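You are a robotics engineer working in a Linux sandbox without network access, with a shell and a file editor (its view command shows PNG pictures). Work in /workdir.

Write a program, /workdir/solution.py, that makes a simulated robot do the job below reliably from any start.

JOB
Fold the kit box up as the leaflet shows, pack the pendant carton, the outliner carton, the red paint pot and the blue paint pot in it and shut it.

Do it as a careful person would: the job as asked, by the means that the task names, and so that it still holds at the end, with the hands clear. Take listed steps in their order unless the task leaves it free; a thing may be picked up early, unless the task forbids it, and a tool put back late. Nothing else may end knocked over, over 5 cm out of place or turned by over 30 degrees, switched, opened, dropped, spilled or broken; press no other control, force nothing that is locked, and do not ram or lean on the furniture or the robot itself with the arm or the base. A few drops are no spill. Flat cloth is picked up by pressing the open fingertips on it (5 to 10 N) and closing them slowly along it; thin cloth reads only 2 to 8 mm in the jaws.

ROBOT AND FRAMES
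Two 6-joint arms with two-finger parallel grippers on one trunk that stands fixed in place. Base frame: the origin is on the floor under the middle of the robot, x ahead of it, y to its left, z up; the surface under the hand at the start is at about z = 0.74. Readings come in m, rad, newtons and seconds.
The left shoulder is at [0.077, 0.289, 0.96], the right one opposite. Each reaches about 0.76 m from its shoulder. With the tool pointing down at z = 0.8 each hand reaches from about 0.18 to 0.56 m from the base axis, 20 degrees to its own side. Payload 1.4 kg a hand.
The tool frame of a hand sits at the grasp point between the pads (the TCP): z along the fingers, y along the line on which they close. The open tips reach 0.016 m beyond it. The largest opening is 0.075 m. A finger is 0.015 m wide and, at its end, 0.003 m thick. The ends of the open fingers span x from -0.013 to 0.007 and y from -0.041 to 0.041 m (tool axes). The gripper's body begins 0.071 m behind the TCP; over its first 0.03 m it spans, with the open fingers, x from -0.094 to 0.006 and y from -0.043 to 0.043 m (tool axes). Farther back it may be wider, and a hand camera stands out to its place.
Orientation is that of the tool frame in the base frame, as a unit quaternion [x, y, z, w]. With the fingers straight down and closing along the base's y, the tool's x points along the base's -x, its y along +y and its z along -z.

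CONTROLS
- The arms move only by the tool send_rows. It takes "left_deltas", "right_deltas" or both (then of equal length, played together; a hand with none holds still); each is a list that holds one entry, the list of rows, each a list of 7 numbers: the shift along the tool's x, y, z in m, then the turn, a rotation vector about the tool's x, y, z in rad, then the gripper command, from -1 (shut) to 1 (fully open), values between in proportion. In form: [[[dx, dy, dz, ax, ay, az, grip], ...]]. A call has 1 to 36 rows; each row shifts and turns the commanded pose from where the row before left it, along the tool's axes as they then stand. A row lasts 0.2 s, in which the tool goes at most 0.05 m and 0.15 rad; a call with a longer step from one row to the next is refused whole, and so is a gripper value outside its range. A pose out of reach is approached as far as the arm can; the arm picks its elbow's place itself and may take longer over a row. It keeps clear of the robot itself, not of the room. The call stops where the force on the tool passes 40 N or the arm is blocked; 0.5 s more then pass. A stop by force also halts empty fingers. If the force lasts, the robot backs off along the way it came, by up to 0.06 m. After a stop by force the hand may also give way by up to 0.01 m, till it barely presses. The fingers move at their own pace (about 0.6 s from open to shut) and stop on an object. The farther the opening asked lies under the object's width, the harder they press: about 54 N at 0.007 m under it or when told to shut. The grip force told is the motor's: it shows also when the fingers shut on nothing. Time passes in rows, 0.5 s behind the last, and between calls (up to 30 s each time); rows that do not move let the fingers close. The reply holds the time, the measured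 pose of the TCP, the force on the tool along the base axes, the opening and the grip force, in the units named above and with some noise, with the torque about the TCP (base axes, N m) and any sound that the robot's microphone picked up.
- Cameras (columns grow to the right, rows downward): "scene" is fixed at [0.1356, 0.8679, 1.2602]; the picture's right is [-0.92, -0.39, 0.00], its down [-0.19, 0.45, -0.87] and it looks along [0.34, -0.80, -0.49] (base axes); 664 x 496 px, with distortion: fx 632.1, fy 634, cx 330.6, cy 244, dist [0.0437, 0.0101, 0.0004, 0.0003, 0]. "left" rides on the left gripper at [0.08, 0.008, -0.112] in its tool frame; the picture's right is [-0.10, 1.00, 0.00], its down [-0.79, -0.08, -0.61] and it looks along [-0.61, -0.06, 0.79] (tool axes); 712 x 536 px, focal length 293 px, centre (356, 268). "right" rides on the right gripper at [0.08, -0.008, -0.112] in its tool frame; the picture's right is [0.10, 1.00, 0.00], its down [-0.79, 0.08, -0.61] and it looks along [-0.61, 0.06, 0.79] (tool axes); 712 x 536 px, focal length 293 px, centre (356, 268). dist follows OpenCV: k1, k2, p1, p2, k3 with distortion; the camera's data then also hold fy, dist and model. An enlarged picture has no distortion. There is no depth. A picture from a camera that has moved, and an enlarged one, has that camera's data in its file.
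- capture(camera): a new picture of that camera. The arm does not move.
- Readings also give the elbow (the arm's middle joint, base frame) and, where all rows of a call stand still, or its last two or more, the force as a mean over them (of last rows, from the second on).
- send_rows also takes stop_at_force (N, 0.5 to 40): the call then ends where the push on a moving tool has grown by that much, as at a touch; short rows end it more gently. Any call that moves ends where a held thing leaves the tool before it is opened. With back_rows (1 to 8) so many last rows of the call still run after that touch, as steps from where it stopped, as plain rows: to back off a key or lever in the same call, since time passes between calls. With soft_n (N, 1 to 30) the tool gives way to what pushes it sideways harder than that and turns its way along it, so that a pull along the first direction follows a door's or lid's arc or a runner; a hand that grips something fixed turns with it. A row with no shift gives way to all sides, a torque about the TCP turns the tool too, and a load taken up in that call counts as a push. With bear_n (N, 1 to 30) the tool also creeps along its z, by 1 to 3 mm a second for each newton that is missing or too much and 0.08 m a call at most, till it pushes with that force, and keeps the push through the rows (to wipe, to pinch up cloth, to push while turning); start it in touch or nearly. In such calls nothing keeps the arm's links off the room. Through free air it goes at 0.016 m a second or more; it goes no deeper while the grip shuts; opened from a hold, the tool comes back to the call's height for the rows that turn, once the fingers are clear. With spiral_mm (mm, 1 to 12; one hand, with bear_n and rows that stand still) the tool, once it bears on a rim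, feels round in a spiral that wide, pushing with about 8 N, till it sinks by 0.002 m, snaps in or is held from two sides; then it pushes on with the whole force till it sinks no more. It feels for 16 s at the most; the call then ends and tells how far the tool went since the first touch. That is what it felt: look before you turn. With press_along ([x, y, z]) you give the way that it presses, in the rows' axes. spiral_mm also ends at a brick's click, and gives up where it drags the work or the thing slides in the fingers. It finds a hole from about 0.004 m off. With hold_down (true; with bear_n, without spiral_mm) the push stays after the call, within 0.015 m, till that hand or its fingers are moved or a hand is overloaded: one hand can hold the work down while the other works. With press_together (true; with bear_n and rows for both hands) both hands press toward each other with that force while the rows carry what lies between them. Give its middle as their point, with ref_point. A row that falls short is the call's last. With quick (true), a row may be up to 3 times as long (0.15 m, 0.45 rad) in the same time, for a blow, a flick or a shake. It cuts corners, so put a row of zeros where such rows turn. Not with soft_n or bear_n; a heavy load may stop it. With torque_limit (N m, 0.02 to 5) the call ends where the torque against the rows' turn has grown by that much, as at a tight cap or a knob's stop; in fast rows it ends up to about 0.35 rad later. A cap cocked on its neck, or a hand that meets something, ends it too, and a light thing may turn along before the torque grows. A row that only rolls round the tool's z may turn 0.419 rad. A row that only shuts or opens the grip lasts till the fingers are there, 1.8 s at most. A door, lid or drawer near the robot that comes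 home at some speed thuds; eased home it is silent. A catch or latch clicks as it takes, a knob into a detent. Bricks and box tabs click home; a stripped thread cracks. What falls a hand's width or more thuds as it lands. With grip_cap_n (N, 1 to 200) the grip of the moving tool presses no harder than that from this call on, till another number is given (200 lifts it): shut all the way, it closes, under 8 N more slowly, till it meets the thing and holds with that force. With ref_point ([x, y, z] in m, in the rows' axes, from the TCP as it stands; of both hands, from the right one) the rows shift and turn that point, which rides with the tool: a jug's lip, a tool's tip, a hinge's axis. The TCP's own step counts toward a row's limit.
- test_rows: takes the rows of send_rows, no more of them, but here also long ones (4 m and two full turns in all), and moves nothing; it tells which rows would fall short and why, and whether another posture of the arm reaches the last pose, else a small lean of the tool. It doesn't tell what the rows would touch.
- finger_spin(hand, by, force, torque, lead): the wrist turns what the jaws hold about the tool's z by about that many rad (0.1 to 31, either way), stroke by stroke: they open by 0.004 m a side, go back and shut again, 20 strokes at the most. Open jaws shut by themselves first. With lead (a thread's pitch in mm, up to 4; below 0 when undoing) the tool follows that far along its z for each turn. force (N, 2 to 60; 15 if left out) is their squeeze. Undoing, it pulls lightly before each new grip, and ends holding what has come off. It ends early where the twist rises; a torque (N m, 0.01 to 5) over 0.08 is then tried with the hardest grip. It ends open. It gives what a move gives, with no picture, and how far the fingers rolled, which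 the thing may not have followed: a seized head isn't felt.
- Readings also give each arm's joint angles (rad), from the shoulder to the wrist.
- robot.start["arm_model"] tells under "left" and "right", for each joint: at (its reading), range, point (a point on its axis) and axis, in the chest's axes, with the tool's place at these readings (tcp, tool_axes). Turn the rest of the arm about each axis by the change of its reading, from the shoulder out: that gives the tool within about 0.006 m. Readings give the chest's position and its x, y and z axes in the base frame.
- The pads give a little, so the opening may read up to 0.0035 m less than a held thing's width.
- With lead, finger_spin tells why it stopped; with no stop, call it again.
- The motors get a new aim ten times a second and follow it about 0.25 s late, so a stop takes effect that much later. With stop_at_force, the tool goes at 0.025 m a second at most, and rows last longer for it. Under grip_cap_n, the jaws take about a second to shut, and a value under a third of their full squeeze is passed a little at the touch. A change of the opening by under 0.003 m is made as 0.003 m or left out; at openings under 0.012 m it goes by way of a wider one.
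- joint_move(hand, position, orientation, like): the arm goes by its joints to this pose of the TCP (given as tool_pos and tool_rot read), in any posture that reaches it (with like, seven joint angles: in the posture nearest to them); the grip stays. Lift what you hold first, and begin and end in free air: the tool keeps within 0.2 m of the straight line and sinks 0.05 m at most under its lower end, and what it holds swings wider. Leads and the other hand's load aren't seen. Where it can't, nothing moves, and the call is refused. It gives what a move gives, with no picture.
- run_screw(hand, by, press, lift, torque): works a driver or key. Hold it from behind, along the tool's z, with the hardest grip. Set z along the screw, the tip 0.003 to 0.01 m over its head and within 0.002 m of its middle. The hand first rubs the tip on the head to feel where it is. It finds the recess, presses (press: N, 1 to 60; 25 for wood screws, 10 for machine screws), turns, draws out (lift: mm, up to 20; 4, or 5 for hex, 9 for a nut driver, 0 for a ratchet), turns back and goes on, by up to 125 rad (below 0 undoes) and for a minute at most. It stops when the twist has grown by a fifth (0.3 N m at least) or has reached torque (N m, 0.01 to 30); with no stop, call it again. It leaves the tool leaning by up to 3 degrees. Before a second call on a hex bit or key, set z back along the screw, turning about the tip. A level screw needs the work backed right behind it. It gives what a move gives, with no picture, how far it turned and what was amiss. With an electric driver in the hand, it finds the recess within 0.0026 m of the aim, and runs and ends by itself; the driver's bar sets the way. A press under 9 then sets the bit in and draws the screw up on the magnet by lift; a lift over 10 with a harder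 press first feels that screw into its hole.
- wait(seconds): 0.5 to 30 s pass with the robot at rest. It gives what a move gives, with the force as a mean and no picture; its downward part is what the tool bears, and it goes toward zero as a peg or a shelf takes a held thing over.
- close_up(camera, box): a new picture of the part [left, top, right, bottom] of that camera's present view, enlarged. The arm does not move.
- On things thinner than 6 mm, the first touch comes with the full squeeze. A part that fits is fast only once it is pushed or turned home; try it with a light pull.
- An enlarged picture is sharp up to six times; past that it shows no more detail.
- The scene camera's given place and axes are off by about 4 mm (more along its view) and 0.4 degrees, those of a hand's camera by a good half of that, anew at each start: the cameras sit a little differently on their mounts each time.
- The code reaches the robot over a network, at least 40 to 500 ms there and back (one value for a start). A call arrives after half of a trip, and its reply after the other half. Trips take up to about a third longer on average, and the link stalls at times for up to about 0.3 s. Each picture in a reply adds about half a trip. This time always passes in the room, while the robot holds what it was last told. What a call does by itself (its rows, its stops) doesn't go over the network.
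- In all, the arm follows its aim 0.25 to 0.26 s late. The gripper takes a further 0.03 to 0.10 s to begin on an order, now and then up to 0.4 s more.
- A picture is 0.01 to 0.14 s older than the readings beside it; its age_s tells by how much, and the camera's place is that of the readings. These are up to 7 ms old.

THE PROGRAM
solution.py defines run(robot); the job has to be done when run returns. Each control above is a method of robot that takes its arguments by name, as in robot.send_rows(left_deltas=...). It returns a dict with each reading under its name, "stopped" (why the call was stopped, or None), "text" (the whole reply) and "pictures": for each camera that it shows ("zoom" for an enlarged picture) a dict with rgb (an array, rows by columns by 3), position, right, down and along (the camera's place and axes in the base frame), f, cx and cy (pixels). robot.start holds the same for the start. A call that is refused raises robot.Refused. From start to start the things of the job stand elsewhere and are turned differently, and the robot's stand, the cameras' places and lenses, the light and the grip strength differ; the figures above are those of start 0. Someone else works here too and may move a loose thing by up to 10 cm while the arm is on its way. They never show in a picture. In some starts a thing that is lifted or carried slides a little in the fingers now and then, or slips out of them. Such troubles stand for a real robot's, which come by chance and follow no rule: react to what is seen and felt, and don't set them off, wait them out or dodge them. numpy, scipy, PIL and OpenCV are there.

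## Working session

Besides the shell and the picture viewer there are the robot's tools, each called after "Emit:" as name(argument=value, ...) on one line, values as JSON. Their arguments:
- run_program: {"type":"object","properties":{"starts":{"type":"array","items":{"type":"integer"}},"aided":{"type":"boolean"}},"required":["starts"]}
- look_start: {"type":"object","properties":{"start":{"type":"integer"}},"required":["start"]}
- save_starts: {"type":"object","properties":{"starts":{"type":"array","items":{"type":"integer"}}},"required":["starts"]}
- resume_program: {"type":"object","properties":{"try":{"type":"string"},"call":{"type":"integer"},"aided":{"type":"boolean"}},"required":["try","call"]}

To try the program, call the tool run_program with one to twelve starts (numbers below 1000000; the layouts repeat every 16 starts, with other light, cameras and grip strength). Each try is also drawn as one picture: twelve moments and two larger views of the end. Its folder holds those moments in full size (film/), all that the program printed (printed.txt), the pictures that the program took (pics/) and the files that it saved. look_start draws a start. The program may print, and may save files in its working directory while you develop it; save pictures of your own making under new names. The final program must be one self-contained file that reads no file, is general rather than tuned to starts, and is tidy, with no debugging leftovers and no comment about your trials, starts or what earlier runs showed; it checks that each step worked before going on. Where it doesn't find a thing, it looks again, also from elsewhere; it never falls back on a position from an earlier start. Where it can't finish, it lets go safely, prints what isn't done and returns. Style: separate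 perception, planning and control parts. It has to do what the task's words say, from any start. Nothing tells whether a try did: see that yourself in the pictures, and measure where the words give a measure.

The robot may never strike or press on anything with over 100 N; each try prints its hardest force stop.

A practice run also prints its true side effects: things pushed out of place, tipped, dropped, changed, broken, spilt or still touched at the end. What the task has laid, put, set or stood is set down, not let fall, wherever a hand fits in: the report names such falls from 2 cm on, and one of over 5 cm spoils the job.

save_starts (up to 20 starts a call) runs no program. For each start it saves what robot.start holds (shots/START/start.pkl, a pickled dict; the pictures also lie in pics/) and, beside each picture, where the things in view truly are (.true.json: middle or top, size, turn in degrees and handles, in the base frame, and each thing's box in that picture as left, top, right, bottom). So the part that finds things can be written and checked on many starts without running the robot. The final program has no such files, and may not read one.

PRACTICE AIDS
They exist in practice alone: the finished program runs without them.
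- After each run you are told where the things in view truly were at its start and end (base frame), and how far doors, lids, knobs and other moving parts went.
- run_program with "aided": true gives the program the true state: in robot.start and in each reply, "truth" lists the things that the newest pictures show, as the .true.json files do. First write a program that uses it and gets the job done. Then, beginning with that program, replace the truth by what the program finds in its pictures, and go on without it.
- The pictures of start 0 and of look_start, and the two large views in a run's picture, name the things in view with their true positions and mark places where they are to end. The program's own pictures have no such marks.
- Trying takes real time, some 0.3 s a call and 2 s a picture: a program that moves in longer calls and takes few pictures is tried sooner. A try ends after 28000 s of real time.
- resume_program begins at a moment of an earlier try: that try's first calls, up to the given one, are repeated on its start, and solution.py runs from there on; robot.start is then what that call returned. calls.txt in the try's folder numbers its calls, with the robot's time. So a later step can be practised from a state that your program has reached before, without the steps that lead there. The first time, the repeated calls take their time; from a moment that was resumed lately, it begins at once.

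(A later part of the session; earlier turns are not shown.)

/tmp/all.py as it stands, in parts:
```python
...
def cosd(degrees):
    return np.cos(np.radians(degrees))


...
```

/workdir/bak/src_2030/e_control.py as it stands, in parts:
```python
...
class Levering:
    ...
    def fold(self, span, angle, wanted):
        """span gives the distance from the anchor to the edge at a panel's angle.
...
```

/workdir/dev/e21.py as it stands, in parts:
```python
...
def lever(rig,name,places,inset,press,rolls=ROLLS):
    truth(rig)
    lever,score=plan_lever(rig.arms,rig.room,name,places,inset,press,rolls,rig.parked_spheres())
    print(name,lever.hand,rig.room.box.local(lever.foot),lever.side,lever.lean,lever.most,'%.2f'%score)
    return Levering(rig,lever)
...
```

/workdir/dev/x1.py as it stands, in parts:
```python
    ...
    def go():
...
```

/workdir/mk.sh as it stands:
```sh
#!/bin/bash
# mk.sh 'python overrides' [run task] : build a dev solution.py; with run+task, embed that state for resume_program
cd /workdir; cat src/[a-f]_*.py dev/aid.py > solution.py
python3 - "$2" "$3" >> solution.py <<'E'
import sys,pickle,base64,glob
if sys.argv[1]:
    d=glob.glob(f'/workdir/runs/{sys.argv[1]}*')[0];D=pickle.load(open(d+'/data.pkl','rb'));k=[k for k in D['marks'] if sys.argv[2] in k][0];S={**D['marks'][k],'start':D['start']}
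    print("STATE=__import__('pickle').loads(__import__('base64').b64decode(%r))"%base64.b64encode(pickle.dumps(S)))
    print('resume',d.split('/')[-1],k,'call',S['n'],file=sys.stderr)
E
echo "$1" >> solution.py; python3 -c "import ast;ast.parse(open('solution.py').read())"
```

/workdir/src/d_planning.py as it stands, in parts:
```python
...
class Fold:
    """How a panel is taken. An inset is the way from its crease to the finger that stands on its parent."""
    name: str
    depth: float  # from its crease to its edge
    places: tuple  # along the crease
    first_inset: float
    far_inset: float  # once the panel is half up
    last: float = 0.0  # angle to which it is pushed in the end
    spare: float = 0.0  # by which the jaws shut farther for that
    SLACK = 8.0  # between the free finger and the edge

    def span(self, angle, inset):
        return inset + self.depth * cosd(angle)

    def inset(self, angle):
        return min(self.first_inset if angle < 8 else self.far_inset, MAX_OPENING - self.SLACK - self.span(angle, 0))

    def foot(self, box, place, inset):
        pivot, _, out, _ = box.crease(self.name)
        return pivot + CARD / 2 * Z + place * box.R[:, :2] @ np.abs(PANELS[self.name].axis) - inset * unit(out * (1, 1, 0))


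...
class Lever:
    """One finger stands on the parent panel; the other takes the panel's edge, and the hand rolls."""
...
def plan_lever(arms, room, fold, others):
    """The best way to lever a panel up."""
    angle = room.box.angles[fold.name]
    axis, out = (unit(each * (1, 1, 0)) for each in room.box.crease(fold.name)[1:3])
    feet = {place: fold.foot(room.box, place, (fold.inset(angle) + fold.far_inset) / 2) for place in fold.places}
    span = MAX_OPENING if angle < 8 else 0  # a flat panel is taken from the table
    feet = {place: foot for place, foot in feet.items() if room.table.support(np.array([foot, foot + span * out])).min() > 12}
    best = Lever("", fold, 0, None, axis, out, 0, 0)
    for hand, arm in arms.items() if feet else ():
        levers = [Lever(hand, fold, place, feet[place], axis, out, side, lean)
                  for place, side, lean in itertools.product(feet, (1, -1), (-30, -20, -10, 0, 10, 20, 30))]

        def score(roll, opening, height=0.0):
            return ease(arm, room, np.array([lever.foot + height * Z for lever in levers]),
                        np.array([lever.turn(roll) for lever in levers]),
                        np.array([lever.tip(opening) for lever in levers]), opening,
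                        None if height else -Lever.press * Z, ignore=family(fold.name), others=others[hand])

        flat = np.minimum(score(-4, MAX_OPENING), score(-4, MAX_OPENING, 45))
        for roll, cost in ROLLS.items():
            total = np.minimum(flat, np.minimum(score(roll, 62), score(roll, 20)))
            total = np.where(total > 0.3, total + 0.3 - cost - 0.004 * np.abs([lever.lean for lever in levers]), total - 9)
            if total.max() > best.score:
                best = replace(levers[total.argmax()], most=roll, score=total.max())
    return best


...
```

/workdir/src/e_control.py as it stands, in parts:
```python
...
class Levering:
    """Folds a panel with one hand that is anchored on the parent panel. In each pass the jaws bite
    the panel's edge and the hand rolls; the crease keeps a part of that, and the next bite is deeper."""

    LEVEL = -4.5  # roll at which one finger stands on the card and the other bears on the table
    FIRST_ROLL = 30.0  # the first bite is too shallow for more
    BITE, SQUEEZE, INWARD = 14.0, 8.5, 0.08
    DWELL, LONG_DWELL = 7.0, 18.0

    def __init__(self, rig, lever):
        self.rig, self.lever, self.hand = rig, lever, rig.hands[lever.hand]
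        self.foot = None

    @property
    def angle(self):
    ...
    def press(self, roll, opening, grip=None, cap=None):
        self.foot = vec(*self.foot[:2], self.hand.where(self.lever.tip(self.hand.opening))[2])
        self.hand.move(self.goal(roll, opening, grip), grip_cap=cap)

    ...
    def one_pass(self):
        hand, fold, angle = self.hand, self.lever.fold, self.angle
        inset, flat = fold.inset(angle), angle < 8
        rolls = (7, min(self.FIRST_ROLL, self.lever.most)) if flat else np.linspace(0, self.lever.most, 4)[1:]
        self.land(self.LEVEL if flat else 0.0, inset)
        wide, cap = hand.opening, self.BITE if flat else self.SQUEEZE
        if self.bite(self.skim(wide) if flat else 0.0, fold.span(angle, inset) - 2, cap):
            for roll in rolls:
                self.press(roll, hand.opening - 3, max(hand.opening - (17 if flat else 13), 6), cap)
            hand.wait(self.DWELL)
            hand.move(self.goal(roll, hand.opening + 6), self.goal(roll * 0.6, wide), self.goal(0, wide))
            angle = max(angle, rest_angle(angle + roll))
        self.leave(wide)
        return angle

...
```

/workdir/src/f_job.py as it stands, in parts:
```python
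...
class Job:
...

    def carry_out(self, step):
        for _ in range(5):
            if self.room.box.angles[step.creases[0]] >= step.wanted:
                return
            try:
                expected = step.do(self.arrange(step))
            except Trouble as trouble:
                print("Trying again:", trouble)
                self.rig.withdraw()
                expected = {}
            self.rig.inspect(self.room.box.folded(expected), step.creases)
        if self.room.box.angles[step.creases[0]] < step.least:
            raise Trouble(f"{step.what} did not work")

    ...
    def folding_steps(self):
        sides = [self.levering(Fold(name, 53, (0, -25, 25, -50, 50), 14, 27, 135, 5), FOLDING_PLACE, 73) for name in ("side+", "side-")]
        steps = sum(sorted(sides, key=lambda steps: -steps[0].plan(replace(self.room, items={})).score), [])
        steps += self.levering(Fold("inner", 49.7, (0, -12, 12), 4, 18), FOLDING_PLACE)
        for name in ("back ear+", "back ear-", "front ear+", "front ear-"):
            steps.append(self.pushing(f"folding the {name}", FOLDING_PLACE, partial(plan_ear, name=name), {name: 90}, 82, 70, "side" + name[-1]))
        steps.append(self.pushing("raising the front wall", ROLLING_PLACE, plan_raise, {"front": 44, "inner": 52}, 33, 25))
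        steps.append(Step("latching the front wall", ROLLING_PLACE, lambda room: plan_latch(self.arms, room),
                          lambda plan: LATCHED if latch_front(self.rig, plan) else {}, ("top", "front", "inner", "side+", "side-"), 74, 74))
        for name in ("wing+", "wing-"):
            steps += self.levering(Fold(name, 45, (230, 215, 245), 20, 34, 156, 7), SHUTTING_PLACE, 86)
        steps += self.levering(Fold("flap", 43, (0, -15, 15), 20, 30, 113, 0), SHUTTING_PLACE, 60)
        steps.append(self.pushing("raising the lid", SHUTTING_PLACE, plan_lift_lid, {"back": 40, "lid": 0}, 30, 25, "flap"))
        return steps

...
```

```bash
cd /workdir; cat t/s1.py; python3 - <<'E'
import re
p='src/d_planning.py';s=open(p).read()
s=s.replace("""                  for place, side, lean in itertools.product(feet, (1, -1), (-30, -20, -10, 0, 10, 20, 30))]
""","""                  for place, side, lean in itertools.product(feet, (1, -1), leans)]
""")
s=s.replace("""    best = Lever("", fold, 0, None, axis, out, 0, 0)
""","""    leans = np.arange(-3, 4) * (4 if angle < 8 else 10)  # a leaning pad gets no hold on a flat panel's edge
    best = Lever("", fold, 0, None, axis, out, 0, 0)
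""")
s=s.replace("total + 0.3 - cost - 0.004 * np.abs([lever.lean for lever in levers])","total + 0.3 - cost - 0.2 * np.abs([lever.lean for lever in levers]) / leans[-1]")
s=s.replace("""    last: float = 0.0  # angle to which it is pushed in the end
    spare: float = 0.0  # by which the jaws shut farther for that
""","""    last: float  # the farthest that it is to be folded
    spare: float = 0.0  # by which the jaws shut farther for that
""")
s=s.replace("""    def inset(self, angle):
        return min(""","""    def narrowest(self, roll, inset):
        \"\"\"The opening of the rolled jaws at which they have folded the panel as far as it is to go.\"\"\"
        return inset * cosd(roll) + self.depth * cosd(self.last - roll)

    def inset(self, angle):
        return min(""")
open(p,'w').write(s)
p='src/e_control.py';s=open(p).read()
s=s.replace("BITE, SQUEEZE, INWARD = 14.0, 8.5, 0.08","BITE, SQUEEZE, INWARD = 12.0, 8.5, 0.08")
s=s.replace("""                self.press(roll, hand.opening - 3, max(hand.opening - (17 if flat else 13), 6), cap)
""","""                self.press(roll, hand.opening - 3, max(hand.opening - (17 if flat else 13), fold.narrowest(roll, inset) - 4), cap)
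""")
open(p,'w').write(s)
p='src/f_job.py';s=open(p).read()
s=s.replace('Fold("inner", 49.7, (0, -12, 12), 4, 18)','Fold("inner", 49.7, (0, -12, 12), 4, 18, 95)')
s=s.replace("""    def carry_out(self, step):
        for _ in range(5):""","""    def carry_out(self, step):
        for _ in range(7):""")
open(p,'w').write(s)
p='src/c_perception.py';s=open(p).read()
s=s.replace("0:140:6","0:116:6")
open(p,'w').write(s)
E
sed -n 1,60p sim.py | cut -c1-220
```

```text
import sys;sys.path.insert(0,'/workdir')
from sim import *
from multiprocessing import Pool
G=load();globals().update({k:v for k,v in G.items() if k[0]!='_' and k not in('load','run')})
st=pickle.load(open('/workdir/shots/9/start.pkl','rb'));A={h:Arm(h,st) for h in HANDS}
def box(x,y,yaw,ang): return Box(turn(Z,yaw),vec(x,y,740)).folded(ang)
def f(c):
    name,x,y,yaw=c
    return plan_ear(A,Room(box(x,y,yaw,{'side+':78,'side-':78,'inner':46})),name).score
def desc(R):
    z=-R[:,2];L=exp_rot(np.cross(Z,z)/max(np.linalg.norm(np.cross(Z,z)),1e-9)*np.arccos(np.clip(z[2],-1,1)));Y0=L.T@R@DOWN.T
    return '(%.0f %.0f,%.0f)'%(np.degrees(np.arctan2(Y0[1,0],Y0[0,0])),*np.degrees(np.arcsin(z[:2])))
if __name__=='__main__':
  for x in (360,400):
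    for name in('front ear-','front ear+','back ear-','back ear+'):
        t=time.time();B=box(x,37,0,{'side+':78,'side-':78,'inner':46});p=plan_ear(A,Room(B),name)
        print(x,name,p.hand,'%.2f'%p.score,'%.1fs'%(time.time()-t),*[desc(g.R) for g in p.path],'hold',B.local(p.holder.p),desc(p.holder.R))
def why(arm,room,path,ignore=(),others=None):
    out=[]
    for g in path:
        q=arm.true_joints(g.p-g.R@g.tip,g.R);mg=np.nan_to_num(np.minimum(q-arm.limits[0],arm.limits[1]-q),nan=-9)
        if mg.min()<.1: out.append('far' if mg.min()<-8 else 'q%d:%.2f'%(mg.argmin()+1,mg.min()));continue
        m,r=arm.spheres(q,g.grip or 0);m=m[FINGER_ENDS:];r=r[FINGER_ENDS:]
        c={'table':m[:,2]-740,'side':SIDE_LIMIT-abs(m[:,1]),'beam':np.maximum(m[:,0]-BEAM_FRONT,m[:,2]-BEAM_TOP)+10}
        if room.box is not None: c|={n:room.box.distance(m,[k for k in PANELS if k!=n]) for n in PANELS if n not in ignore}
        if others is not None: c['other']=sphere_distance(m,others)
        k=min(c,key=lambda k:(c[k]-r).min());v=(c[k]-r).min();out.append('.' if v>10 else '%s#%d:%.0f'%(k,(c[k]-r).argmin()+FINGER_ENDS,v))
    return ' '.join(out)
def spy_paths():
    orig=G['plan_push']
    def pp(arms,room,paths,costs,places,ignore,*a):
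        for h in HANDS:
            for p in paths[1::2]+paths[2::5]: print(h[0],desc(p[0].R),why(arms[h],room,p,ignore)[:200])
        return orig(arms,room,paths,costs,places,ignore,*a)
    G['plan_push']=pp
"own rough physics model of blank + two soft arms, same API as the robot"
import sys,pickle,glob,os,time,numpy as np,mujoco,cv2
def load(*extra):
    G={'__name__':'sol'};src=''.join(open(f).read() for f in sorted(glob.glob('/workdir/src/[a-f]_*.py')))+open('/workdir/dev/aid.py').read()+''.join(open(f'/workdir/dev/{e}.py').read() for e in extra)
    exec(compile(src,'/tmp/all.py','exec'),G);open('/tmp/all.py','w').write(src);G['KEEP']=False;G['SIM']=True
    return G
LIM={'side':135,'inner':155,'top':155,'front':160,'back':160,'lid':160}
f3=lambda v:' '.join('%.6f'%x for x in np.ravel(v))
class Sim:
    Refused=RuntimeError
    def __init__(s,G,pose=(367,32,4),state={},mu=.35,muf=.7,mut=.35,seed=0,err=0.,lock=(),load=0.):
        s.G=G;s.start=pickle.load(open('/workdir/shots/9/start.pkl','rb'));P=G['PANELS'];s.names=[n for n in P if n!='base'];rng=np.random.default_rng(seed);s.lock=list(lock);s.latched=False
        meshes=[];s.polys={}
        def mesh(n,pts): meshes.append(f'<mesh name="{n}" vertex="{f3(np.array(pts)/1e3)}"/>');return n
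        def panel(n):
            p=P[n];o=np.array(p.outline,float);pv=np.array(p.pivot,float)
            if n=='inner': o=o[o[:,1]>-192]
            rel=pv-(np.array(P[p.parent].pivot) if p.parent else 0);area=cv2.contourArea(o.astype(np.float32))*1e-6
            g=f'<geom type="mesh" mesh="{mesh(n,[(*(v-pv),z) for v in o for z in(-1.5,1.5)])}" mass="{area*.5}" friction="{mu}" contype="1" conaffinity="7"/>'+''.join(panel(c) for c in P if P[c].parent==n)
            if not p.parent: return f'<body name="base" pos="{pose[0]/1e3} {pose[1]/1e3} .7415" euler="0 0 {np.radians(pose[2])}"><joint type="free" armature="1e-4"/>{g}</body>'
            return f'<body name="{n}" pos="{f3(rel/1e3)} 0"><joint name="{n}" axis="{f3(p.axis)} 0" range="-.3 {np.radians(LIM.get(n.rstrip("+-"),160))}" armature="1e-4" damping=".004" solreflimit=".004 1" solimplimit=".
        box=panel('base');arms='';act='';eq=''
        for sd in(1,-1):
            cs=lambda h,b,t:[(x,sd*y,15.5-h) for x in(6,b) for y in(0,t)]
            mesh(f'f{sd}a',cs(0,-7,3)+cs(25,-28,6));mesh(f'f{sd}b',cs(25,-28,6)+cs(48,-52,14));mesh(f'f{sd}c',cs(48,-52,14)+cs(72,-88,23))
        for h in('left','right'):
            m=np.array([1,-1 if h=='left' else 1,1.]);t='';n=0
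            for j,(pos,ax) in enumerate(zip([(60,-300,960),(20,0,0),(0,0,264),(-60,0,245),(0,0,74),(0,0,0)],[2,1,1,1,0,1])):
                kp=G['STIFFNESS'][j]/1e3;a=f3(np.eye(3)[ax]*m*m[1]);I='<inertial pos="0 0 0" mass=".2" diaginertia="1e-4 1e-4 1e-4"/>'
                give=f'<joint axis="{a}" stiffness="83" damping="1" armature=".002"/>' if j in(3,4) else ''
                t+=f'<body pos="{f3(np.array(pos)*m/1e3)}" gravcomp="1">{I}<joint name="{h}{j}" axis="{a}" armature="{kp*1e-3}" damping="{kp*.08}" frictionloss="{kp*G["DEAD_BAND"][j]*rng.uniform(.8,1.2)}" solimpfriction=
                act+=f'<position joint="{h}{j}" kp="{kp}"/>'
            Rz=G['Arm'].ZERO_TURN;pt=(Rz@G['Arm'].TOOL)*m;Rz=Rz*np.outer(m,m);C=f'contype="2" conaffinity="{4|(16 if h=="left" else 8)}" priority="1" friction="{muf}" mass=".02"'.replace('contype="2"',f'contype="{2|(8 if
            t+=f'<body name="{h}" pos="{f3(pt/1e3)}" xyaxes="{f3(Rz[:,0])} {f3(Rz[:,1])}" gravcomp="1"><geom type="box" pos="-.044 0 -.086" size=".05 .043 .015" {C}/><geom type="cylinder" pos="-.044 0 -.14" size=".029 .0
            for sd in(1,-1): t+=f'<body gravcomp="1"><joint name="{h}f{sd}" type="slide" axis="0 {sd} 0" range="0 .0375" armature=".5" damping="60"/>'+''.join(f'<geom type="mesh" mesh="f{sd}{k}" {C}/>' for k in'abc')+'</
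            arms+=t+'</body>'*7;eq+=f'<joint joint1="{h}f1" joint2="{h}f-1" solref=".004 1" solimp=".99 .999 .001"/>';act+=f'<position joint="{h}f1" kp="30000" forcerange="-108 108"/>'
        eq+='<connect name="latch" body1="inner" body2="base" anchor="0 -.0497 0" active="false" solref=".02 1"/>'
        s.m=M=mujoco.MjModel.from_xml_string(f'''<mujoco><compiler angle="radian"/><option timestep=".001" integrator="implicitfast" cone="elliptic" impratio="10"><flag multiccd="enable"/></option>
<default><geom solref=".004 1" solimp=".98 .995 .001"/></default><asset>{"".join(meshes)}</asset><worldbody><geom type="plane" size="2 2 1" pos="0 0 .74" contype="4" conaffinity="0" friction="{mut}" priority="1"/>{box}{a
        s.d=D=mujoco.MjData(M);J=lambda n:M.joint(n).id;s.j=np.array([J(n) for n in s.names]);s.qa=M.jnt_qposadr[s.j];s.da=M.jnt_dofadr[s.j]
        M.eq_data[-1,3:6]=(0,-.0747,.0033);M.dof_solimp[s.da,:2]=.99,.999;M.dof_solref[s.da,0]=.004
        s.L=np.array([{'side':156,'back ear':48,'front ear':48,'front':155,'top':147,'inner':147,'back':153,'lid':145,'flap':134,'wing':140}[n.rstrip('+-')] for n in s.names])/156*rng.uniform(1-err*.1,1+err*.1,len(s.name
        s.mx=np.array([float(state.get(n,(0,0))[0]) for n in s.names]);D.qpos[s.qa]=np.radians([state.get(n,(0,0))[1] for n in s.names])
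        s.h={}
        for i,h in enumerate(('left','right')):
            a=G['Arm'](h,s.start);qa=M.jnt_qposadr[[J(f'{h}{j}') for j in range(6)]];off=rng.normal(0,1,6)*err*np.array([.004,.003,.003,.005,.005,.005])
            s.h[h]=dict(a=a,qa=qa,c=slice(7*i,7*i+6),g=7*i+6,fa=M.jnt_qposadr[[J(f'{h}f1'),J(f'{h}f-1')]],off=off,cmd=a.start_joints.copy(),grip=.075,cap=54)
            D.qpos[qa]=D.ctrl[7*i:7*i+6]=a.start_joints+off;D.qpos[s.h[h]['fa']]=D.ctrl[7*i+6]=.0375
        if state.get('inner',(0,0))[1]>=100 and state['top'][1]>=80: s.latched=True;D.eq_active[-1]=1
        M.body_mass[M.body('base').id]+=load
        s.ang=np.zeros(len(s.names));s.step(.3);s.start={**s.start,**s.reply(),'truth':s.truth()};s.film=[]
    def place(s,rig,h,q,w=0):
        "teleport"
        H=s.h[h];s.d.qpos[H['qa']]=s.d.ctrl[H['c']]=q+H['off'];H['cmd']=q.copy();s.d.qpos[H['fa']]=s.d.ctrl[H['g']]=w/2e3;H['grip']=w/1e3;x=rig.hands[h];x.aim=x.command=q.copy();x.grip=w;rig.link.reply=s.reply()
    def step(s,T,goal={}):
        M,D=s.m,s.d;n=int(round(T/.01));a={h:D.ctrl[s.h[h]['c']].copy() for h in goal}
        for k in range(n):
            th=s.ang=np.degrees(D.qpos[s.qa]);mx=s.mx=np.maximum(s.mx,th);My=s.L*np.interp(mx,[14,40],[.19,.14]);top=np.maximum(mx,14);rest=np.maximum(.52*top-7,0)
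            M.jnt_stiffness[s.j]=.89*My/np.radians(top-rest);M.qpos_spring[s.qa]=np.radians(rest);M.dof_frictionloss[s.da]=.11*My*np.interp(mx,[14,30],[.4,1])
            for h,H in s.h.items():
```

```bash
cd /workdir
./mk.sh 'VERB={"ear","raising","latching","shutting"}'
```

```text
(no output)
```

Emit:
run_program(starts=[9,2,13,0], aided=true)

```text
start 9: the program ran to its end; ended at 1203 s after 575 calls; force stops 0; side effects: none; picture: runs/052_start9/film.png
truly, at the start (base frame, m): kit box middle [0.352, 0.036, 0.741], turned 2.0 degrees; pendant carton middle [0.513, -0.124, 0.75], turned -108.0 degrees; kit box inside top [0.352, 0.038, 0.743], turned 2.0 degrees; outliner carton middle [0.46, -0.248, 0.75], turned 120.0 degrees; red paint pot middle [0.482, -0.34, 0.752], turned 46.0 degrees; blue paint pot middle [0.301, -0.224, 0.752], turned -71.0 degrees; kit box left side middle [0.249, 0.033, 0.741], turned to -0.0 degrees (shut 90.0, open 0.0); kit box left front ear middle [0.252, -0.075, 0.741], turned to -0.0 degrees (shut 90.0, open 0.0); kit box front wall middle [0.355, -0.072, 0.741], turned to -0.0 degrees (shut 90.0, open 0.0); kit box left back ear middle [0.246, 0.14, 0.741], turned to 0.0 degrees (shut 90.0, open 0.0); kit box back wall middle [0.348, 0.144, 0.741], turned to -0.0 degrees (shut 90.0, open 0.0); kit box wall top middle [0.356, -0.102, 0.741], turned to -0.0 degrees (shut 90.0, open 0.0); kit box inner wall middle [0.357, -0.132, 0.741], turned to -0.0 degrees (shut 90.0, open 0.0); kit box right side middle [0.455, 0.039, 0.741], turned to -0.0 degrees (shut 90.0, open 0.0); kit box right front ear middle [0.458, -0.068, 0.741], turned to -0.0 degrees (shut 90.0, open 0.0); kit box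 right back ear middle [0.451, 0.147, 0.741], turned to 0.0 degrees (shut 90.0, open 0.0)
truly, at the end (base frame, m): kit box middle [0.377, 0.064, 0.741], turned -14.0 degrees; pendant carton middle [0.513, -0.124, 0.75], turned -108.0 degrees; kit box inside top [0.377, 0.066, 0.743], turned -14.0 degrees; outliner carton middle [0.46, -0.248, 0.75], turned 120.0 degrees; red paint pot middle [0.482, -0.34, 0.752], turned 46.0 degrees; blue paint pot middle [0.301, -0.224, 0.752], turned -71.0 degrees; kit box left lid wing middle [0.34, 0.294, 0.762], turned to 0.1 degrees (shut 90.0, open 0.0); kit box lid middle [0.429, 0.267, 0.761], turned to -1.0 degrees (shut 90.0, open 0.0); kit box lid flap middle [0.453, 0.362, 0.776], turned to 0.0 degrees (shut 90.0, open 0.0); kit box left back ear middle [0.349, 0.156, 0.771], turned to 83.2 degrees (shut 90.0, open 0.0); kit box back wall middle [0.404, 0.169, 0.746], turned to 9.5 degrees (shut 90.0, open 0.0); kit box left side middle [0.3, 0.084, 0.768], turned to 84.4 degrees (shut 90.0, open 0.0); kit box inner wall middle [0.338, -0.088, 0.763], turned to 51.5 degrees (shut 90.0, open 0.0); kit box right back ear middle [0.447, 0.128, 0.772], turned to 87.8 degrees (shut 90.0, open 0.0); kit box right lid wing middle [0.519, 0.248, 0.762], turned to 0.1 degrees (shut 90.0, open 0.0); kit box wall top middle [0.343, -0.07, 0.742], turned to 1.1 degrees (shut 90.0, open 0.0)
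truly, parts that move: kit box left side turns from 90 (shut) to 0 (open) degrees: -0 at the start, -0 to 141.2 on the way, 84.4 at the end; kit box left front ear turns from 90 (shut) to 0 (open) degrees: -0 at the start, -13.6 to 161 on the way, 96.2 at the end; kit box front wall turns from 90 (shut) to 0 (open) degrees: -0 at the start, -0.4 to 3.1 on the way, 0.1 at the end; kit box left back ear turns from 90 (shut) to 0 (open) degrees: 0 at the start, -13.6 to 156.4 on the way, 83.2 at the end; kit box back wall turns from 90 (shut) to 0 (open) degrees: -0 at the start, -1.5 to 33 on the way, 9.5 at the end; kit box wall top turns from 90 (shut) to 0 (open) degrees: -0 at the start, -0.3 to 11 on the way, 1.1 at the end; kit box inner wall turns from 90 (shut) to 0 (open) degrees: -0 at the start, -0.1 to 89.5 on the way, 51.5 at the end; kit box right side turns from 90 (shut) to 0 (open) degrees: -0 at the start, -0 to 135.9 on the way, 81.2 at the end

start 2: the program ran to its end; ended at 283 s after 147 calls; force stops 0; side effects: none; picture: runs/052_start2/film.png
truly, at the start (base frame, m): kit box middle [0.353, 0.021, 0.741], turned 6.0 degrees; pendant carton middle [0.511, -0.253, 0.75], turned -118.0 degrees; kit box inside top [0.353, 0.023, 0.743], turned 6.0 degrees; outliner carton middle [0.425, -0.324, 0.75], turned 69.0 degrees; red paint pot middle [0.3, -0.248, 0.752], turned 129.0 degrees; blue paint pot middle [0.24, -0.404, 0.752], turned -111.0 degrees; kit box left side middle [0.25, 0.01, 0.741], turned to -0.0 degrees (shut 90.0, open 0.0); kit box left front ear middle [0.263, -0.097, 0.741], turned to -0.0 degrees (shut 90.0, open 0.0); kit box front wall middle [0.365, -0.086, 0.741], turned to -0.0 degrees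 (shut 90.0, open 0.0); kit box left back ear middle [0.239, 0.117, 0.741], turned to 0.0 degrees (shut 90.0, open 0.0); kit box back wall middle [0.341, 0.129, 0.741], turned to -0.0 degrees (shut 90.0, open 0.0); kit box wall top middle [0.368, -0.116, 0.741], turned to -0.0 degrees (shut 90.0, open 0.0); kit box inner wall middle [0.372, -0.145, 0.741], turned to -0.0 degrees (shut 90.0, open 0.0); kit box right side middle [0.455, 0.033, 0.741], turned to -0.0 degrees (shut 90.0, open 0.0); kit box right front ear middle [0.467, -0.074, 0.741], turned to -0.0 degrees (shut 90.0, open 0.0); kit box right back ear middle [0.443, 0.14, 0.741], turned to 0.0 degrees (shut 90.0, open 0.0)
truly, at the end (base frame, m): kit box middle [0.353, 0.021, 0.741], turned 6.0 degrees; pendant carton middle [0.511, -0.253, 0.75], turned -118.0 degrees; kit box inside top [0.353, 0.023, 0.743], turned 6.0 degrees; outliner carton middle [0.425, -0.324, 0.75], turned 69.0 degrees; red paint pot middle [0.3, -0.248, 0.752], turned 129.0 degrees; blue paint pot middle [0.24, -0.404, 0.752], turned -111.0 degrees; kit box lid flap middle [0.318, 0.329, 0.742], turned to 0.0 degrees (shut 90.0, open 0.0); kit box left lid wing middle [0.237, 0.224, 0.742], turned to 0.0 degrees (shut 90.0, open 0.0); kit box lid middle [0.329, 0.231, 0.742], turned to -0.1 degrees (shut 90.0, open 0.0); kit box right lid wing middle [0.421, 0.245, 0.742], turned to -0.0 degrees (shut 90.0, open 0.0); kit box left back ear middle [0.238, 0.117, 0.742], turned to 0.0 degrees (shut 90.0, open 0.0); kit box back wall middle [0.341, 0.129, 0.742], turned to 0.0 degrees (shut 90.0, open 0.0); kit box inner wall middle [0.371, -0.145, 0.742], turned to -0.0 degrees (shut 90.0, open 0.0); kit box left front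 ear middle [0.262, -0.097, 0.742], turned to 0.0 degrees (shut 90.0, open 0.0); kit box wall top middle [0.368, -0.116, 0.742], turned to -0.0 degrees (shut 90.0, open 0.0); kit box right back ear middle [0.443, 0.139, 0.742], turned to 0.0 degrees (shut 90.0, open 0.0)
truly, parts that move: kit box left side turns from 90 (shut) to 0 (open) degrees: -0 at the start, -0 to -0 on the way, 0 at the end; kit box left front ear turns from 90 (shut) to 0 (open) degrees: -0 at the start, -0 to -0 on the way, 0 at the end; kit box front wall turns from 90 (shut) to 0 (open) degrees: -0 at the start, -0 to -0 on the way, 0 at the end; kit box left back ear turns from 90 (shut) to 0 (open) degrees: 0 at the start, 0 to 0 on the way, 0 at the end; kit box back wall turns from 90 (shut) to 0 (open) degrees: -0 at the start, -0 to 0.1 on the way, 0 at the end; kit box wall top turns from 90 (shut) to 0 (open) degrees: -0 at the start, -0 to -0 on the way, -0 at the end; kit box inner wall turns from 90 (shut) to 0 (open) degrees: -0 at the start, -0 to -0 on the way, -0 at the end; kit box right side turns from 90 (shut) to 0 (open) degrees: -0 at the start, -0 to -0 on the way, -0 at the end

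start 13: the program ran to its end; ended at 1560 s after 638 calls; force stops 0; side effects: kit box front is still touched; kit box inner is still touched; picture: runs/052_start13/film.png
truly, at the start (base frame, m): kit box middle [0.481, -0.054, 0.741], turned 10.0 degrees; pendant carton middle [0.617, -0.298, 0.75], turned -176.0 degrees; kit box inside top [0.481, -0.053, 0.743], turned 10.0 degrees; outliner carton middle [0.444, -0.366, 0.75], turned 154.0 degrees; red paint pot middle [0.59, -0.379, 0.752], turned -123.0 degrees; blue paint pot middle [0.356, -0.256, 0.752], turned -105.0 degrees; kit box left back ear middle [0.361, 0.033, 0.741], turned to 0.0 degrees (shut 90.0, open 0.0); kit box left side middle [0.38, -0.072, 0.741], turned to -0.0 degrees (shut 90.0, open 0.0); kit box left lid wing middle [0.353, 0.141, 0.741], turned to 0.0 degrees (shut 90.0, open 0.0); kit box back wall middle [0.462, 0.052, 0.741], turned to -0.0 degrees (shut 90.0, open 0.0); kit box lid middle [0.444, 0.154, 0.741], turned to 0.0 degrees (shut 90.0, open 0.0); kit box left front ear middle [0.399, -0.178, 0.741], turned to -0.0 degrees (shut 90.0, open 0.0); kit box front wall middle [0.501, -0.161, 0.741], turned to -0.0 degrees (shut 90.0, open 0.0); kit box inner wall middle [0.511, -0.219, 0.741], turned to -0.0 degrees (shut 90.0, open 0.0); kit box lid flap middle [0.427, 0.25, 0.741], turned to 0.0 degrees (shut 90.0, open 0.0); kit box right back ear middle [0.564, 0.07, 0.741], turned to 0.0 degrees (shut 90.0, open 0.0)
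truly, at the end (base frame, m): kit box middle [0.272, -0.25, 0.896], turned -1.0 degrees; pendant carton middle [0.617, -0.298, 0.75], turned -176.0 degrees; outliner carton middle [0.444, -0.366, 0.75], turned 154.0 degrees; red paint pot middle [0.59, -0.379, 0.752], turned -123.0 degrees; kit box left front ear middle [0.247, -0.328, 0.947], turned to 90.0 degrees (shut 90.0, open 0.0); kit box inner wall middle [0.288, -0.325, 0.922], turned to 119.3 degrees (shut 90.0, open 0.0); kit box front wall middle [0.286, -0.331, 0.919], turned to 90.5 degrees (shut 90.0, open 0.0); kit box wall top middle [0.302, -0.328, 0.942], turned to 60.2 degrees (shut 90.0, open 0.0); kit box left side middle [0.223, -0.249, 0.961], turned to 87.9 degrees (shut 90.0, open 0.0); kit box right front ear middle [0.327, -0.329, 0.893], turned to 90.0 degrees (shut 90.0, open 0.0); kit box right side middle [0.351, -0.251, 0.874], turned to 87.9 degrees (shut 90.0, open 0.0); kit box left back ear middle [0.248, -0.174, 0.945], turned to 94.5 degrees (shut 90.0, open 0.0); kit box right back ear middle [0.328, -0.172, 0.891], turned to 89.8 degrees (shut 90.0, open 0.0); kit box back wall middle [0.272, -0.142, 0.894], turned to -1.5 degrees (shut 90.0, open 0.0); kit box lid flap middle [0.268, 0.059, 0.884], turned to 0.0 degrees (shut 90.0, open 0.0); kit box lid middle [0.27, -0.039, 0.889], turned to -1.2 degrees (shut 90.0, open 0.0)
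truly, parts that move: kit box left back ear turns from 90 (shut) to 0 (open) degrees: 0 at the start, -8.7 to 159 on the way, 94.5 at the end; kit box left side turns from 90 (shut) to 0 (open) degrees: -0 at the start, -0 to 138.9 on the way, 87.9 at the end; kit box left lid wing turns from 90 (shut) to 0 (open) degrees: 0 at the start, 0 to 0.1 on the way, 0.1 at the end; kit box back wall turns from 90 (shut) to 0 (open) degrees: -0 at the start, -1.7 to 2.7 on the way, -1.5 at the end; kit box lid turns from 90 (shut) to 0 (open) degrees: 0 at the start, -1.2 to 0.2 on the way, -1.2 at the end; kit box left front ear turns from 90 (shut) to 0 (open) degrees: -0 at the start, -8.7 to 155.5 on the way, 90 at the end; kit box front wall turns from 90 (shut) to 0 (open) degrees: -0 at the start, -0.3 to 90.6 on the way, 90.5 at the end; kit box inner wall turns from 90 (shut) to 0 (open) degrees: -0 at the start, -0 to 124 on the way, 119.3 at the end
solution.py:1977: RuntimeWarning: Mean of empty slice.
  target = np.mean([frames[name][0] @ FACES[name].mean(0) + frames[name][1] for name in ("base", *creases, *creases)], 0)
  ret = um.true_divide(

start 0: the program ran to its end; ended at 1685 s after 750 calls; force stops 1, the hardest at 40 N; side effects: none; picture: runs/052_start0/film.png
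truly, at the start (base frame, m): kit box middle [0.39, 0.134, 0.741], turned -17.0 degrees; pendant carton middle [0.564, -0.222, 0.75], turned -150.0 degrees; kit box inside top [0.391, 0.136, 0.743], turned -17.0 degrees; outliner carton middle [0.446, -0.129, 0.75], turned -173.0 degrees; red paint pot middle [0.59, -0.005, 0.752], turned 13.0 degrees; blue paint pot middle [0.33, -0.154, 0.752], turned -10.0 degrees; kit box left side middle [0.292, 0.164, 0.741], turned to -0.0 degrees (shut 90.0, open 0.0); kit box left front ear middle [0.261, 0.061, 0.741], turned to -0.0 degrees (shut 90.0, open 0.0); kit box front wall middle [0.359, 0.031, 0.741], turned to -0.0 degrees (shut 90.0, open 0.0); kit box wall top middle [0.35, 0.002, 0.741], turned to -0.0 degrees (shut 90.0, open 0.0); kit box inner wall middle [0.342, -0.026, 0.741], turned to -0.0 degrees (shut 90.0, open 0.0); kit box left back ear middle [0.323, 0.267, 0.741], turned to 0.0 degrees (shut 90.0, open 0.0); kit box back wall middle [0.422, 0.238, 0.741], turned to -0.0 degrees (shut 90.0, open 0.0); kit box right side middle [0.489, 0.104, 0.741], turned to -0.0 degrees (shut 90.0, open 0.0); kit box right front ear middle [0.458, 0.002, 0.741], turned to -0.0 degrees (shut 90.0, open 0.0); kit box right back ear middle [0.52, 0.207, 0.741], turned to 0.0 degrees (shut 90.0, open 0.0)
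truly, at the end (base frame, m): kit box middle [0.364, 0.103, 0.741], turned -4.0 degrees; pendant carton middle [0.564, -0.222, 0.75], turned -150.0 degrees; kit box inside top [0.364, 0.105, 0.743], turned -4.0 degrees; outliner carton middle [0.388, -0.299, 0.75], turned -169.0 degrees; red paint pot middle [0.59, -0.005, 0.752], turned 13.0 degrees; blue paint pot middle [0.286, -0.263, 0.752], turned -10.0 degrees; kit box left lid wing middle [0.287, 0.323, 0.742], turned to 0.1 degrees (shut 90.0, open 0.0); kit box left back ear middle [0.318, 0.184, 0.772], turned to 92.1 degrees (shut 90.0, open 0.0); kit box lid middle [0.379, 0.314, 0.742], turned to -0.1 degrees (shut 90.0, open 0.0); kit box lid flap middle [0.386, 0.412, 0.742], turned to 0.1 degrees (shut 90.0, open 0.0); kit box back wall middle [0.372, 0.211, 0.742], turned to 0.0 degrees (shut 90.0, open 0.0); kit box left side middle [0.284, 0.109, 0.768], turned to 80.6 degrees (shut 90.0, open 0.0); kit box right back ear middle [0.422, 0.179, 0.773], turned to 87.6 degrees (shut 90.0, open 0.0); kit box right lid wing middle [0.471, 0.311, 0.742], turned to 0.2 degrees (shut 90.0, open 0.0); kit box right side middle [0.445, 0.097, 0.768], turned to 79.6 degrees (shut 90.0, open 0.0); kit box left front ear middle [0.307, 0.027, 0.772], turned to 87.0 degrees (shut 90.0, open 0.0)
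truly, parts that move: kit box left side turns from 90 (shut) to 0 (open) degrees: -0 at the start, -0 to 134.7 on the way, 80.6 at the end; kit box left front ear turns from 90 (shut) to 0 (open) degrees: -0 at the start, -0.9 to 151.3 on the way, 87 at the end; kit box front wall turns from 90 (shut) to 0 (open) degrees: -0 at the start, -0.3 to 91.1 on the way, 52 at the end; kit box wall top turns from 90 (shut) to 0 (open) degrees: -0 at the start, -1.1 to 72.5 on the way, 37.4 at the end; kit box inner wall turns from 90 (shut) to 0 (open) degrees: -0 at the start, -0.1 to 125.2 on the way, 72.3 at the end; kit box left back ear turns from 90 (shut) to 0 (open) degrees: 0 at the start, -0.9 to 155.2 on the way, 92.1 at the end; kit box back wall turns from 90 (shut) to 0 (open) degrees: -0 at the start, -1.8 to 3.6 on the way, 0 at the end; kit box right side turns from 90 (shut) to 0 (open) degrees: -0 at the start, -0 to 131.2 on the way, 79.6 at the end
solution.py:1977: RuntimeWarning: Mean of empty slice.
  target = np.mean([frames[name][0] @ FACES[name].mean(0) + frames[name][1] for name in ("base", *creases, *creases)], 0)
  ret = um.true_divide(
```

```bash
cd /workdir; cat runs/052_start13/log.txt | cut -c1-200 | grep -v "^    \[" 
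```

```text
table [ 290 -575] 0 pen[ 620 -297] out[ 443 -366] red[ 593 -378] blu[ 359 -255]
== lifting the side- (call 32, t 75, real 46)
  lever right [-56 -50] -1 -12 25 0.26
    -0/-0 i14: 74/0/22 74/0/24 66/8/26 62/8/25
    12/16 i15: 74/0/26 60/9/26 57/9/25 52/6/26
    20/22 i17: 74/0/16 62/11/24 58/9/25 52/7/24
  box [486 -56] 10 [ 3 -2] s-=25/25 | 100 100 97 96 92 98 98 94 97[1] 98 99 98 97 99
  lever right [-54 -50] -1 -10 25 0.37
    25/25 i19: 75/0/21 62/11/25 58/8/24 54/7/26
    31/33 i21: 75/0/24 55/5/23 41/0/23 28/0/25
  box [486 -56] 10 [ 3 -2] s-=61/60 | 100[1] 98 96 97 98
== folding the side- (call 120, t 333, real 206)
  slide left 1.00 [-91   0  29] by [-115  113]
  box [376  37] 0 [ 4 -2] s-=61/60 | 97[3] 99 96
  lever left [-50  50] 1 0 36 1.20
    62/60 i27: 63/0/22 51/0/23 41/0/25 34/0/25 28/0/25 23/0/25 19/4/27
  box [375  39] 0 [3 0] s-=83/83 | 94[1] 99 94
== lifting the side+ (call 155, t 427, real 260)
  slide left 1.00 [-80   0  32] by [-1 18]
  box [373  37] -11 [ 3 -2] s-=83/82 | 94[1] 95 91
  lever right [ 56 -50] 1 -4 36 0.96
    -0/0 i14: 74/0/26 75/0/21 66/14/21 61/8/21
    18/18 i17: 74/0/20 62/6/21 57/8/21 52/6/21
    32/31 i22: 73/0/21 56/5/20 45/0/21 30/0/21
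  box [370  37] -12 [ 3 -4] s+=61/60 | 98[1] 95 90 95 93 87
== folding the side+ (call 216, t 617, real 368)
  lever right [ 50 -50] 1 0 30 1.00
    61/60 i27: 62/0/21 50/0/21 43/0/22 37/0/21 30/0/22 22/6/21 18/6/22
  box [370  36] -13 [ 4 -5] s+=81/80 | 96[1] 88 88
== lifting the inner (call 241, t 684, real 404)
  slide left 1.00 [-80   0  32] by [  0 -14]
  box [376  40] 0 [ 6 -3] s+=81/80 s-=84/83 | 89[3] 96 89
  lever right [ -12 -130] 1 12 42 1.08
    0/-0 i4: 64/0/21 64/0/25 65/0/25 53/10/24 52/15/25
    12/12 i18: 75/0/18 61/10/25 57/8/25 50/5/25
    30/30 i18: 72/0/16 54/5/24 41/0/24 38/0/25
  box [371  38] 0 [ 2 -4] inner=52/51 s+=84/80 | 95[2] 93 92 92 96 99
== folding the back ear+ (call 301, t 874, real 501)
  slide left 1.00 [-81   0  32] by [16  2]
  box [389  40] 0 [ 5 -2] s+=81/80 s-=83/82 | 97[2] 97 91
  push left 0.58 (90 10,-0) (75 -0,-0) hold [   0 -108] (-30 -0,-0)
  box [388  41] 0 [ 4 -1] s+=76/74 be+=94/90 | 98[2] 95[3] 95 89
== folding the back ear- (call 359, t 1034, real 611)
  push left 0.70 (90 -10,20) (75 -0,-0) hold [  0 -40] (30 -0,-18)
  box [389  40] 0 [ 6 -1] be+=95/90 s-=78/78 be-=98/95 | 94[2] 92[5] 94 97
== folding the front ear+ (call 402, t 1117, real 664)
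  push right 0.62 (-30 10,-10) (-60 -0,-0) hold [  0 108] (30 -0,-0)
  box [388  38] 0 [ 5 -3] s+=82/81 be+=94/90 fe+=86/88 | 94[2] 98[2] 92 97
== folding the front ear- (call 458, t 1219, real 736)
  slide left 1.00 [-83   0  32] by [-16   2]
  box [377  39] 0 [ 6 -1] s+=82/81 s-=78/78 be-=98/95 | 91[1] 93 87
  push right 0.65 (105 -20,-10) (105 10,-30) hold [  0 108] (0 -0,-0)
Trying again: the right arm did not get through: row 3 (row 3: the arm would meet the robot's body; short by 0.005 m and 0.0 rad)
    withdraw     30/30 i18: 72/0/16 54/5/24 41/0/24 38/0/25
  box [374  38] -1 [ 3 -2] s-=79/78 fe-=1/0 | 97[1] 97[2] 81 97
  push right 0.60 (105 -10,-10) (0 -0,-0) hold [  0 108] (30 -0,-0)
  box [375  39] 0 [ 3 -2] be+=93/90 s-=83/83 fe-=91/93 | 93[1] 98[1] 97 96
== raising the front wall (call 544, t 1398, real 852)
  push right 0.46 (-8 -28,-26) (2 -28,7) hold [30 25] (-90 17,34)
  box [377  39] 0 [ 6 -3] front=37/38 inner=53/52 | 99[1] 98[1] 95 90
== latching the front wall (call 588, t 1480, real 905)
  push right 0.94 (-4 -22,-18) (-4 -22,-18) hold [  0 108] (30 -0,-0)
STOP 631 stopped in row 2 (left hand): the arm was blocked; the commanded pose is now the measured 
Trying again: the left arm did not get through: stopped in row 2 (left hand): the arm was blocked; the commanded pose is now the measured one
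    withdraw     30/30 i18: 72/0/16 54/5/24 41/0/24 38/0/25
TROUBLE no hand can get a view of the box
    withdraw     30/30 i18: 72/0/16 54/5/24 41/0/24 38/0/25
end call 638 t 1560
```

```bash
cd /workdir; cat runs/052_start2/log.txt | cut -c1-200; grep -v "^    \[" runs/052_start9/log.txt | cut -c1-170 | sed -n '/back ear+/,$p'
```

```text
table [ 190 -575] 0 pen[ 515 -252] out[ 422 -324] red[ 305 -243] blu[ 242 -399]
== lifting the side- (call 31, t 67, real 41)
  lever left [-56 -25] 1 0 36 1.20
Trying again: the left arm did not get through: row 4 (row 4: the arm would meet the robot's body; short by 0.005 m and 0.017 rad)
    withdraw     0/-0 i14:
  box [355  23] 6 [2 2] s-=1/0 | 99 99 99 - 98 98 99 96 97 98 97 98[1] 99 97
  lever left [-56 -25] 1 0 36 1.20
Trying again: the left arm did not get through: row 3 (row 3: the arm would meet the robot's body; short by 0.006 m and 0.017 rad)
    withdraw     0/0 i14:
  box [355  24] 7 [2 3] s-=-0/0 | 99[1] 99 98
  lever left [-56 -25] 1 0 36 1.20
Trying again: the left arm did not get through: row 3 (row 3: the arm would meet the robot's body; short by 0.012 m and 0.035 rad)
    withdraw     -0/0 i14:
  box [355  25] 7 [2 4] s-=-0/0 | 99[1] 99 99
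  lever left [-56 -25] 1 0 36 1.20
Trying again: the left arm did not get through: row 5 (row 5: the arm would meet the robot's body; short by 0.011 m and 0.035 rad)
    withdraw     -0/0 i14:
  box [356  25] 7 [3 4] s-=-2/0 | 99[1] 99 98
  lever left [-56 -25] 1 0 36 1.20
Trying again: the left arm did not get through: row 3 (row 3: the arm would meet the robot's body; short by 0.005 m and 0.017 rad)
    withdraw     -2/0 i14:
  box [356  26] 7 [3 5] s-=-2/0 | 99[1] 98 99
  lever left [-56 -25] 1 0 36 1.20
Trying again: the left arm did not get through: row 3 (row 3: the arm would meet the robot's body; short by 0.008 m and 0.017 rad)
    withdraw     -2/0 i14:
  box [356  26] 7 [3 5] s-=-2/0 | 100[1] 99 98
  lever left [-56 -25] 1 0 36 1.20
Trying again: the left arm did not get through: row 4 (row 4: the arm would meet the robot's body; short by 0.009 m and 0.035 rad)
    withdraw     -2/0 i14:
  box [356  26] 7 [3 5] s-=-2/0 | 99[1] 99 97
TROUBLE lifting the side- did not work
    withdraw     -2/0 i14:
end call 147 t 283
== folding the back ear+ (call 269, t 682, real 418)
  push left 0.55 (75 10,10) (75 -0,-0) hold [ -35 -108] (-30 -0,-18)
  box [367  40] -13 [0 1] s+=27/72 be+=99/92 | 98[2] 98[0] 88 64
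== folding the back ear- (call 309, t 752, real 466)
  push left 0.86 (75 -20,10) (60 -0,-0) hold [ 35 -40] (30 -0,-18)
  box [363  40] -14 [-4  1] s+=40/72 be+=100/92 s-=92/78 be-=98/93 | 91[2] 84[1] 62 56 31 66
== folding the front ear+ (call 358, t 846, real 524)
  push right 0.69 (-90 10,-10) (-60 -0,-0) hold [  0 108] (0 -0,-0)
  box [367  40] -12 [0 1] s+=11/81 be+=98/92 fe+=92/83 be-=99/93 | 76[1] 65[10] 67 61
== folding the front ear- (call 414, t 934, real 588)
  push right 0.75 (90 -10,-0) (-15 -0,-0) hold [  0 108] (0 -0,-0)
  box [371  45] -11 [-1  0] s+=15/81 be+=98/92 fe+=94/83 s-=86/85 be-=98/93 fe-=50/51 | 70[2] 53[0] 79 85
  push right 0.70 (-60 -10,-10) (-45 -0,-0) hold [ 0 40] (-30 -0,18)
  box [373  47] -11 [1 0] inner=38/41 s+=21/81 be+=99/92 fe+=93/83 s-=85/85 be-=98/93 fe-=95/96 | 58[0] 72[1] 86 80
== raising the front wall (call 515, t 1098, real 713)
  push right 0.67 (-14 -15,-27) (-10 -8,9) hold [ 0 55] (30 18,18)
TROUBLE the box is nowhere to be seen
    withdraw     32/31 i18: 70/0/17 57/8/25 53/6/27 48/6/26
end call 575 t 1203
```

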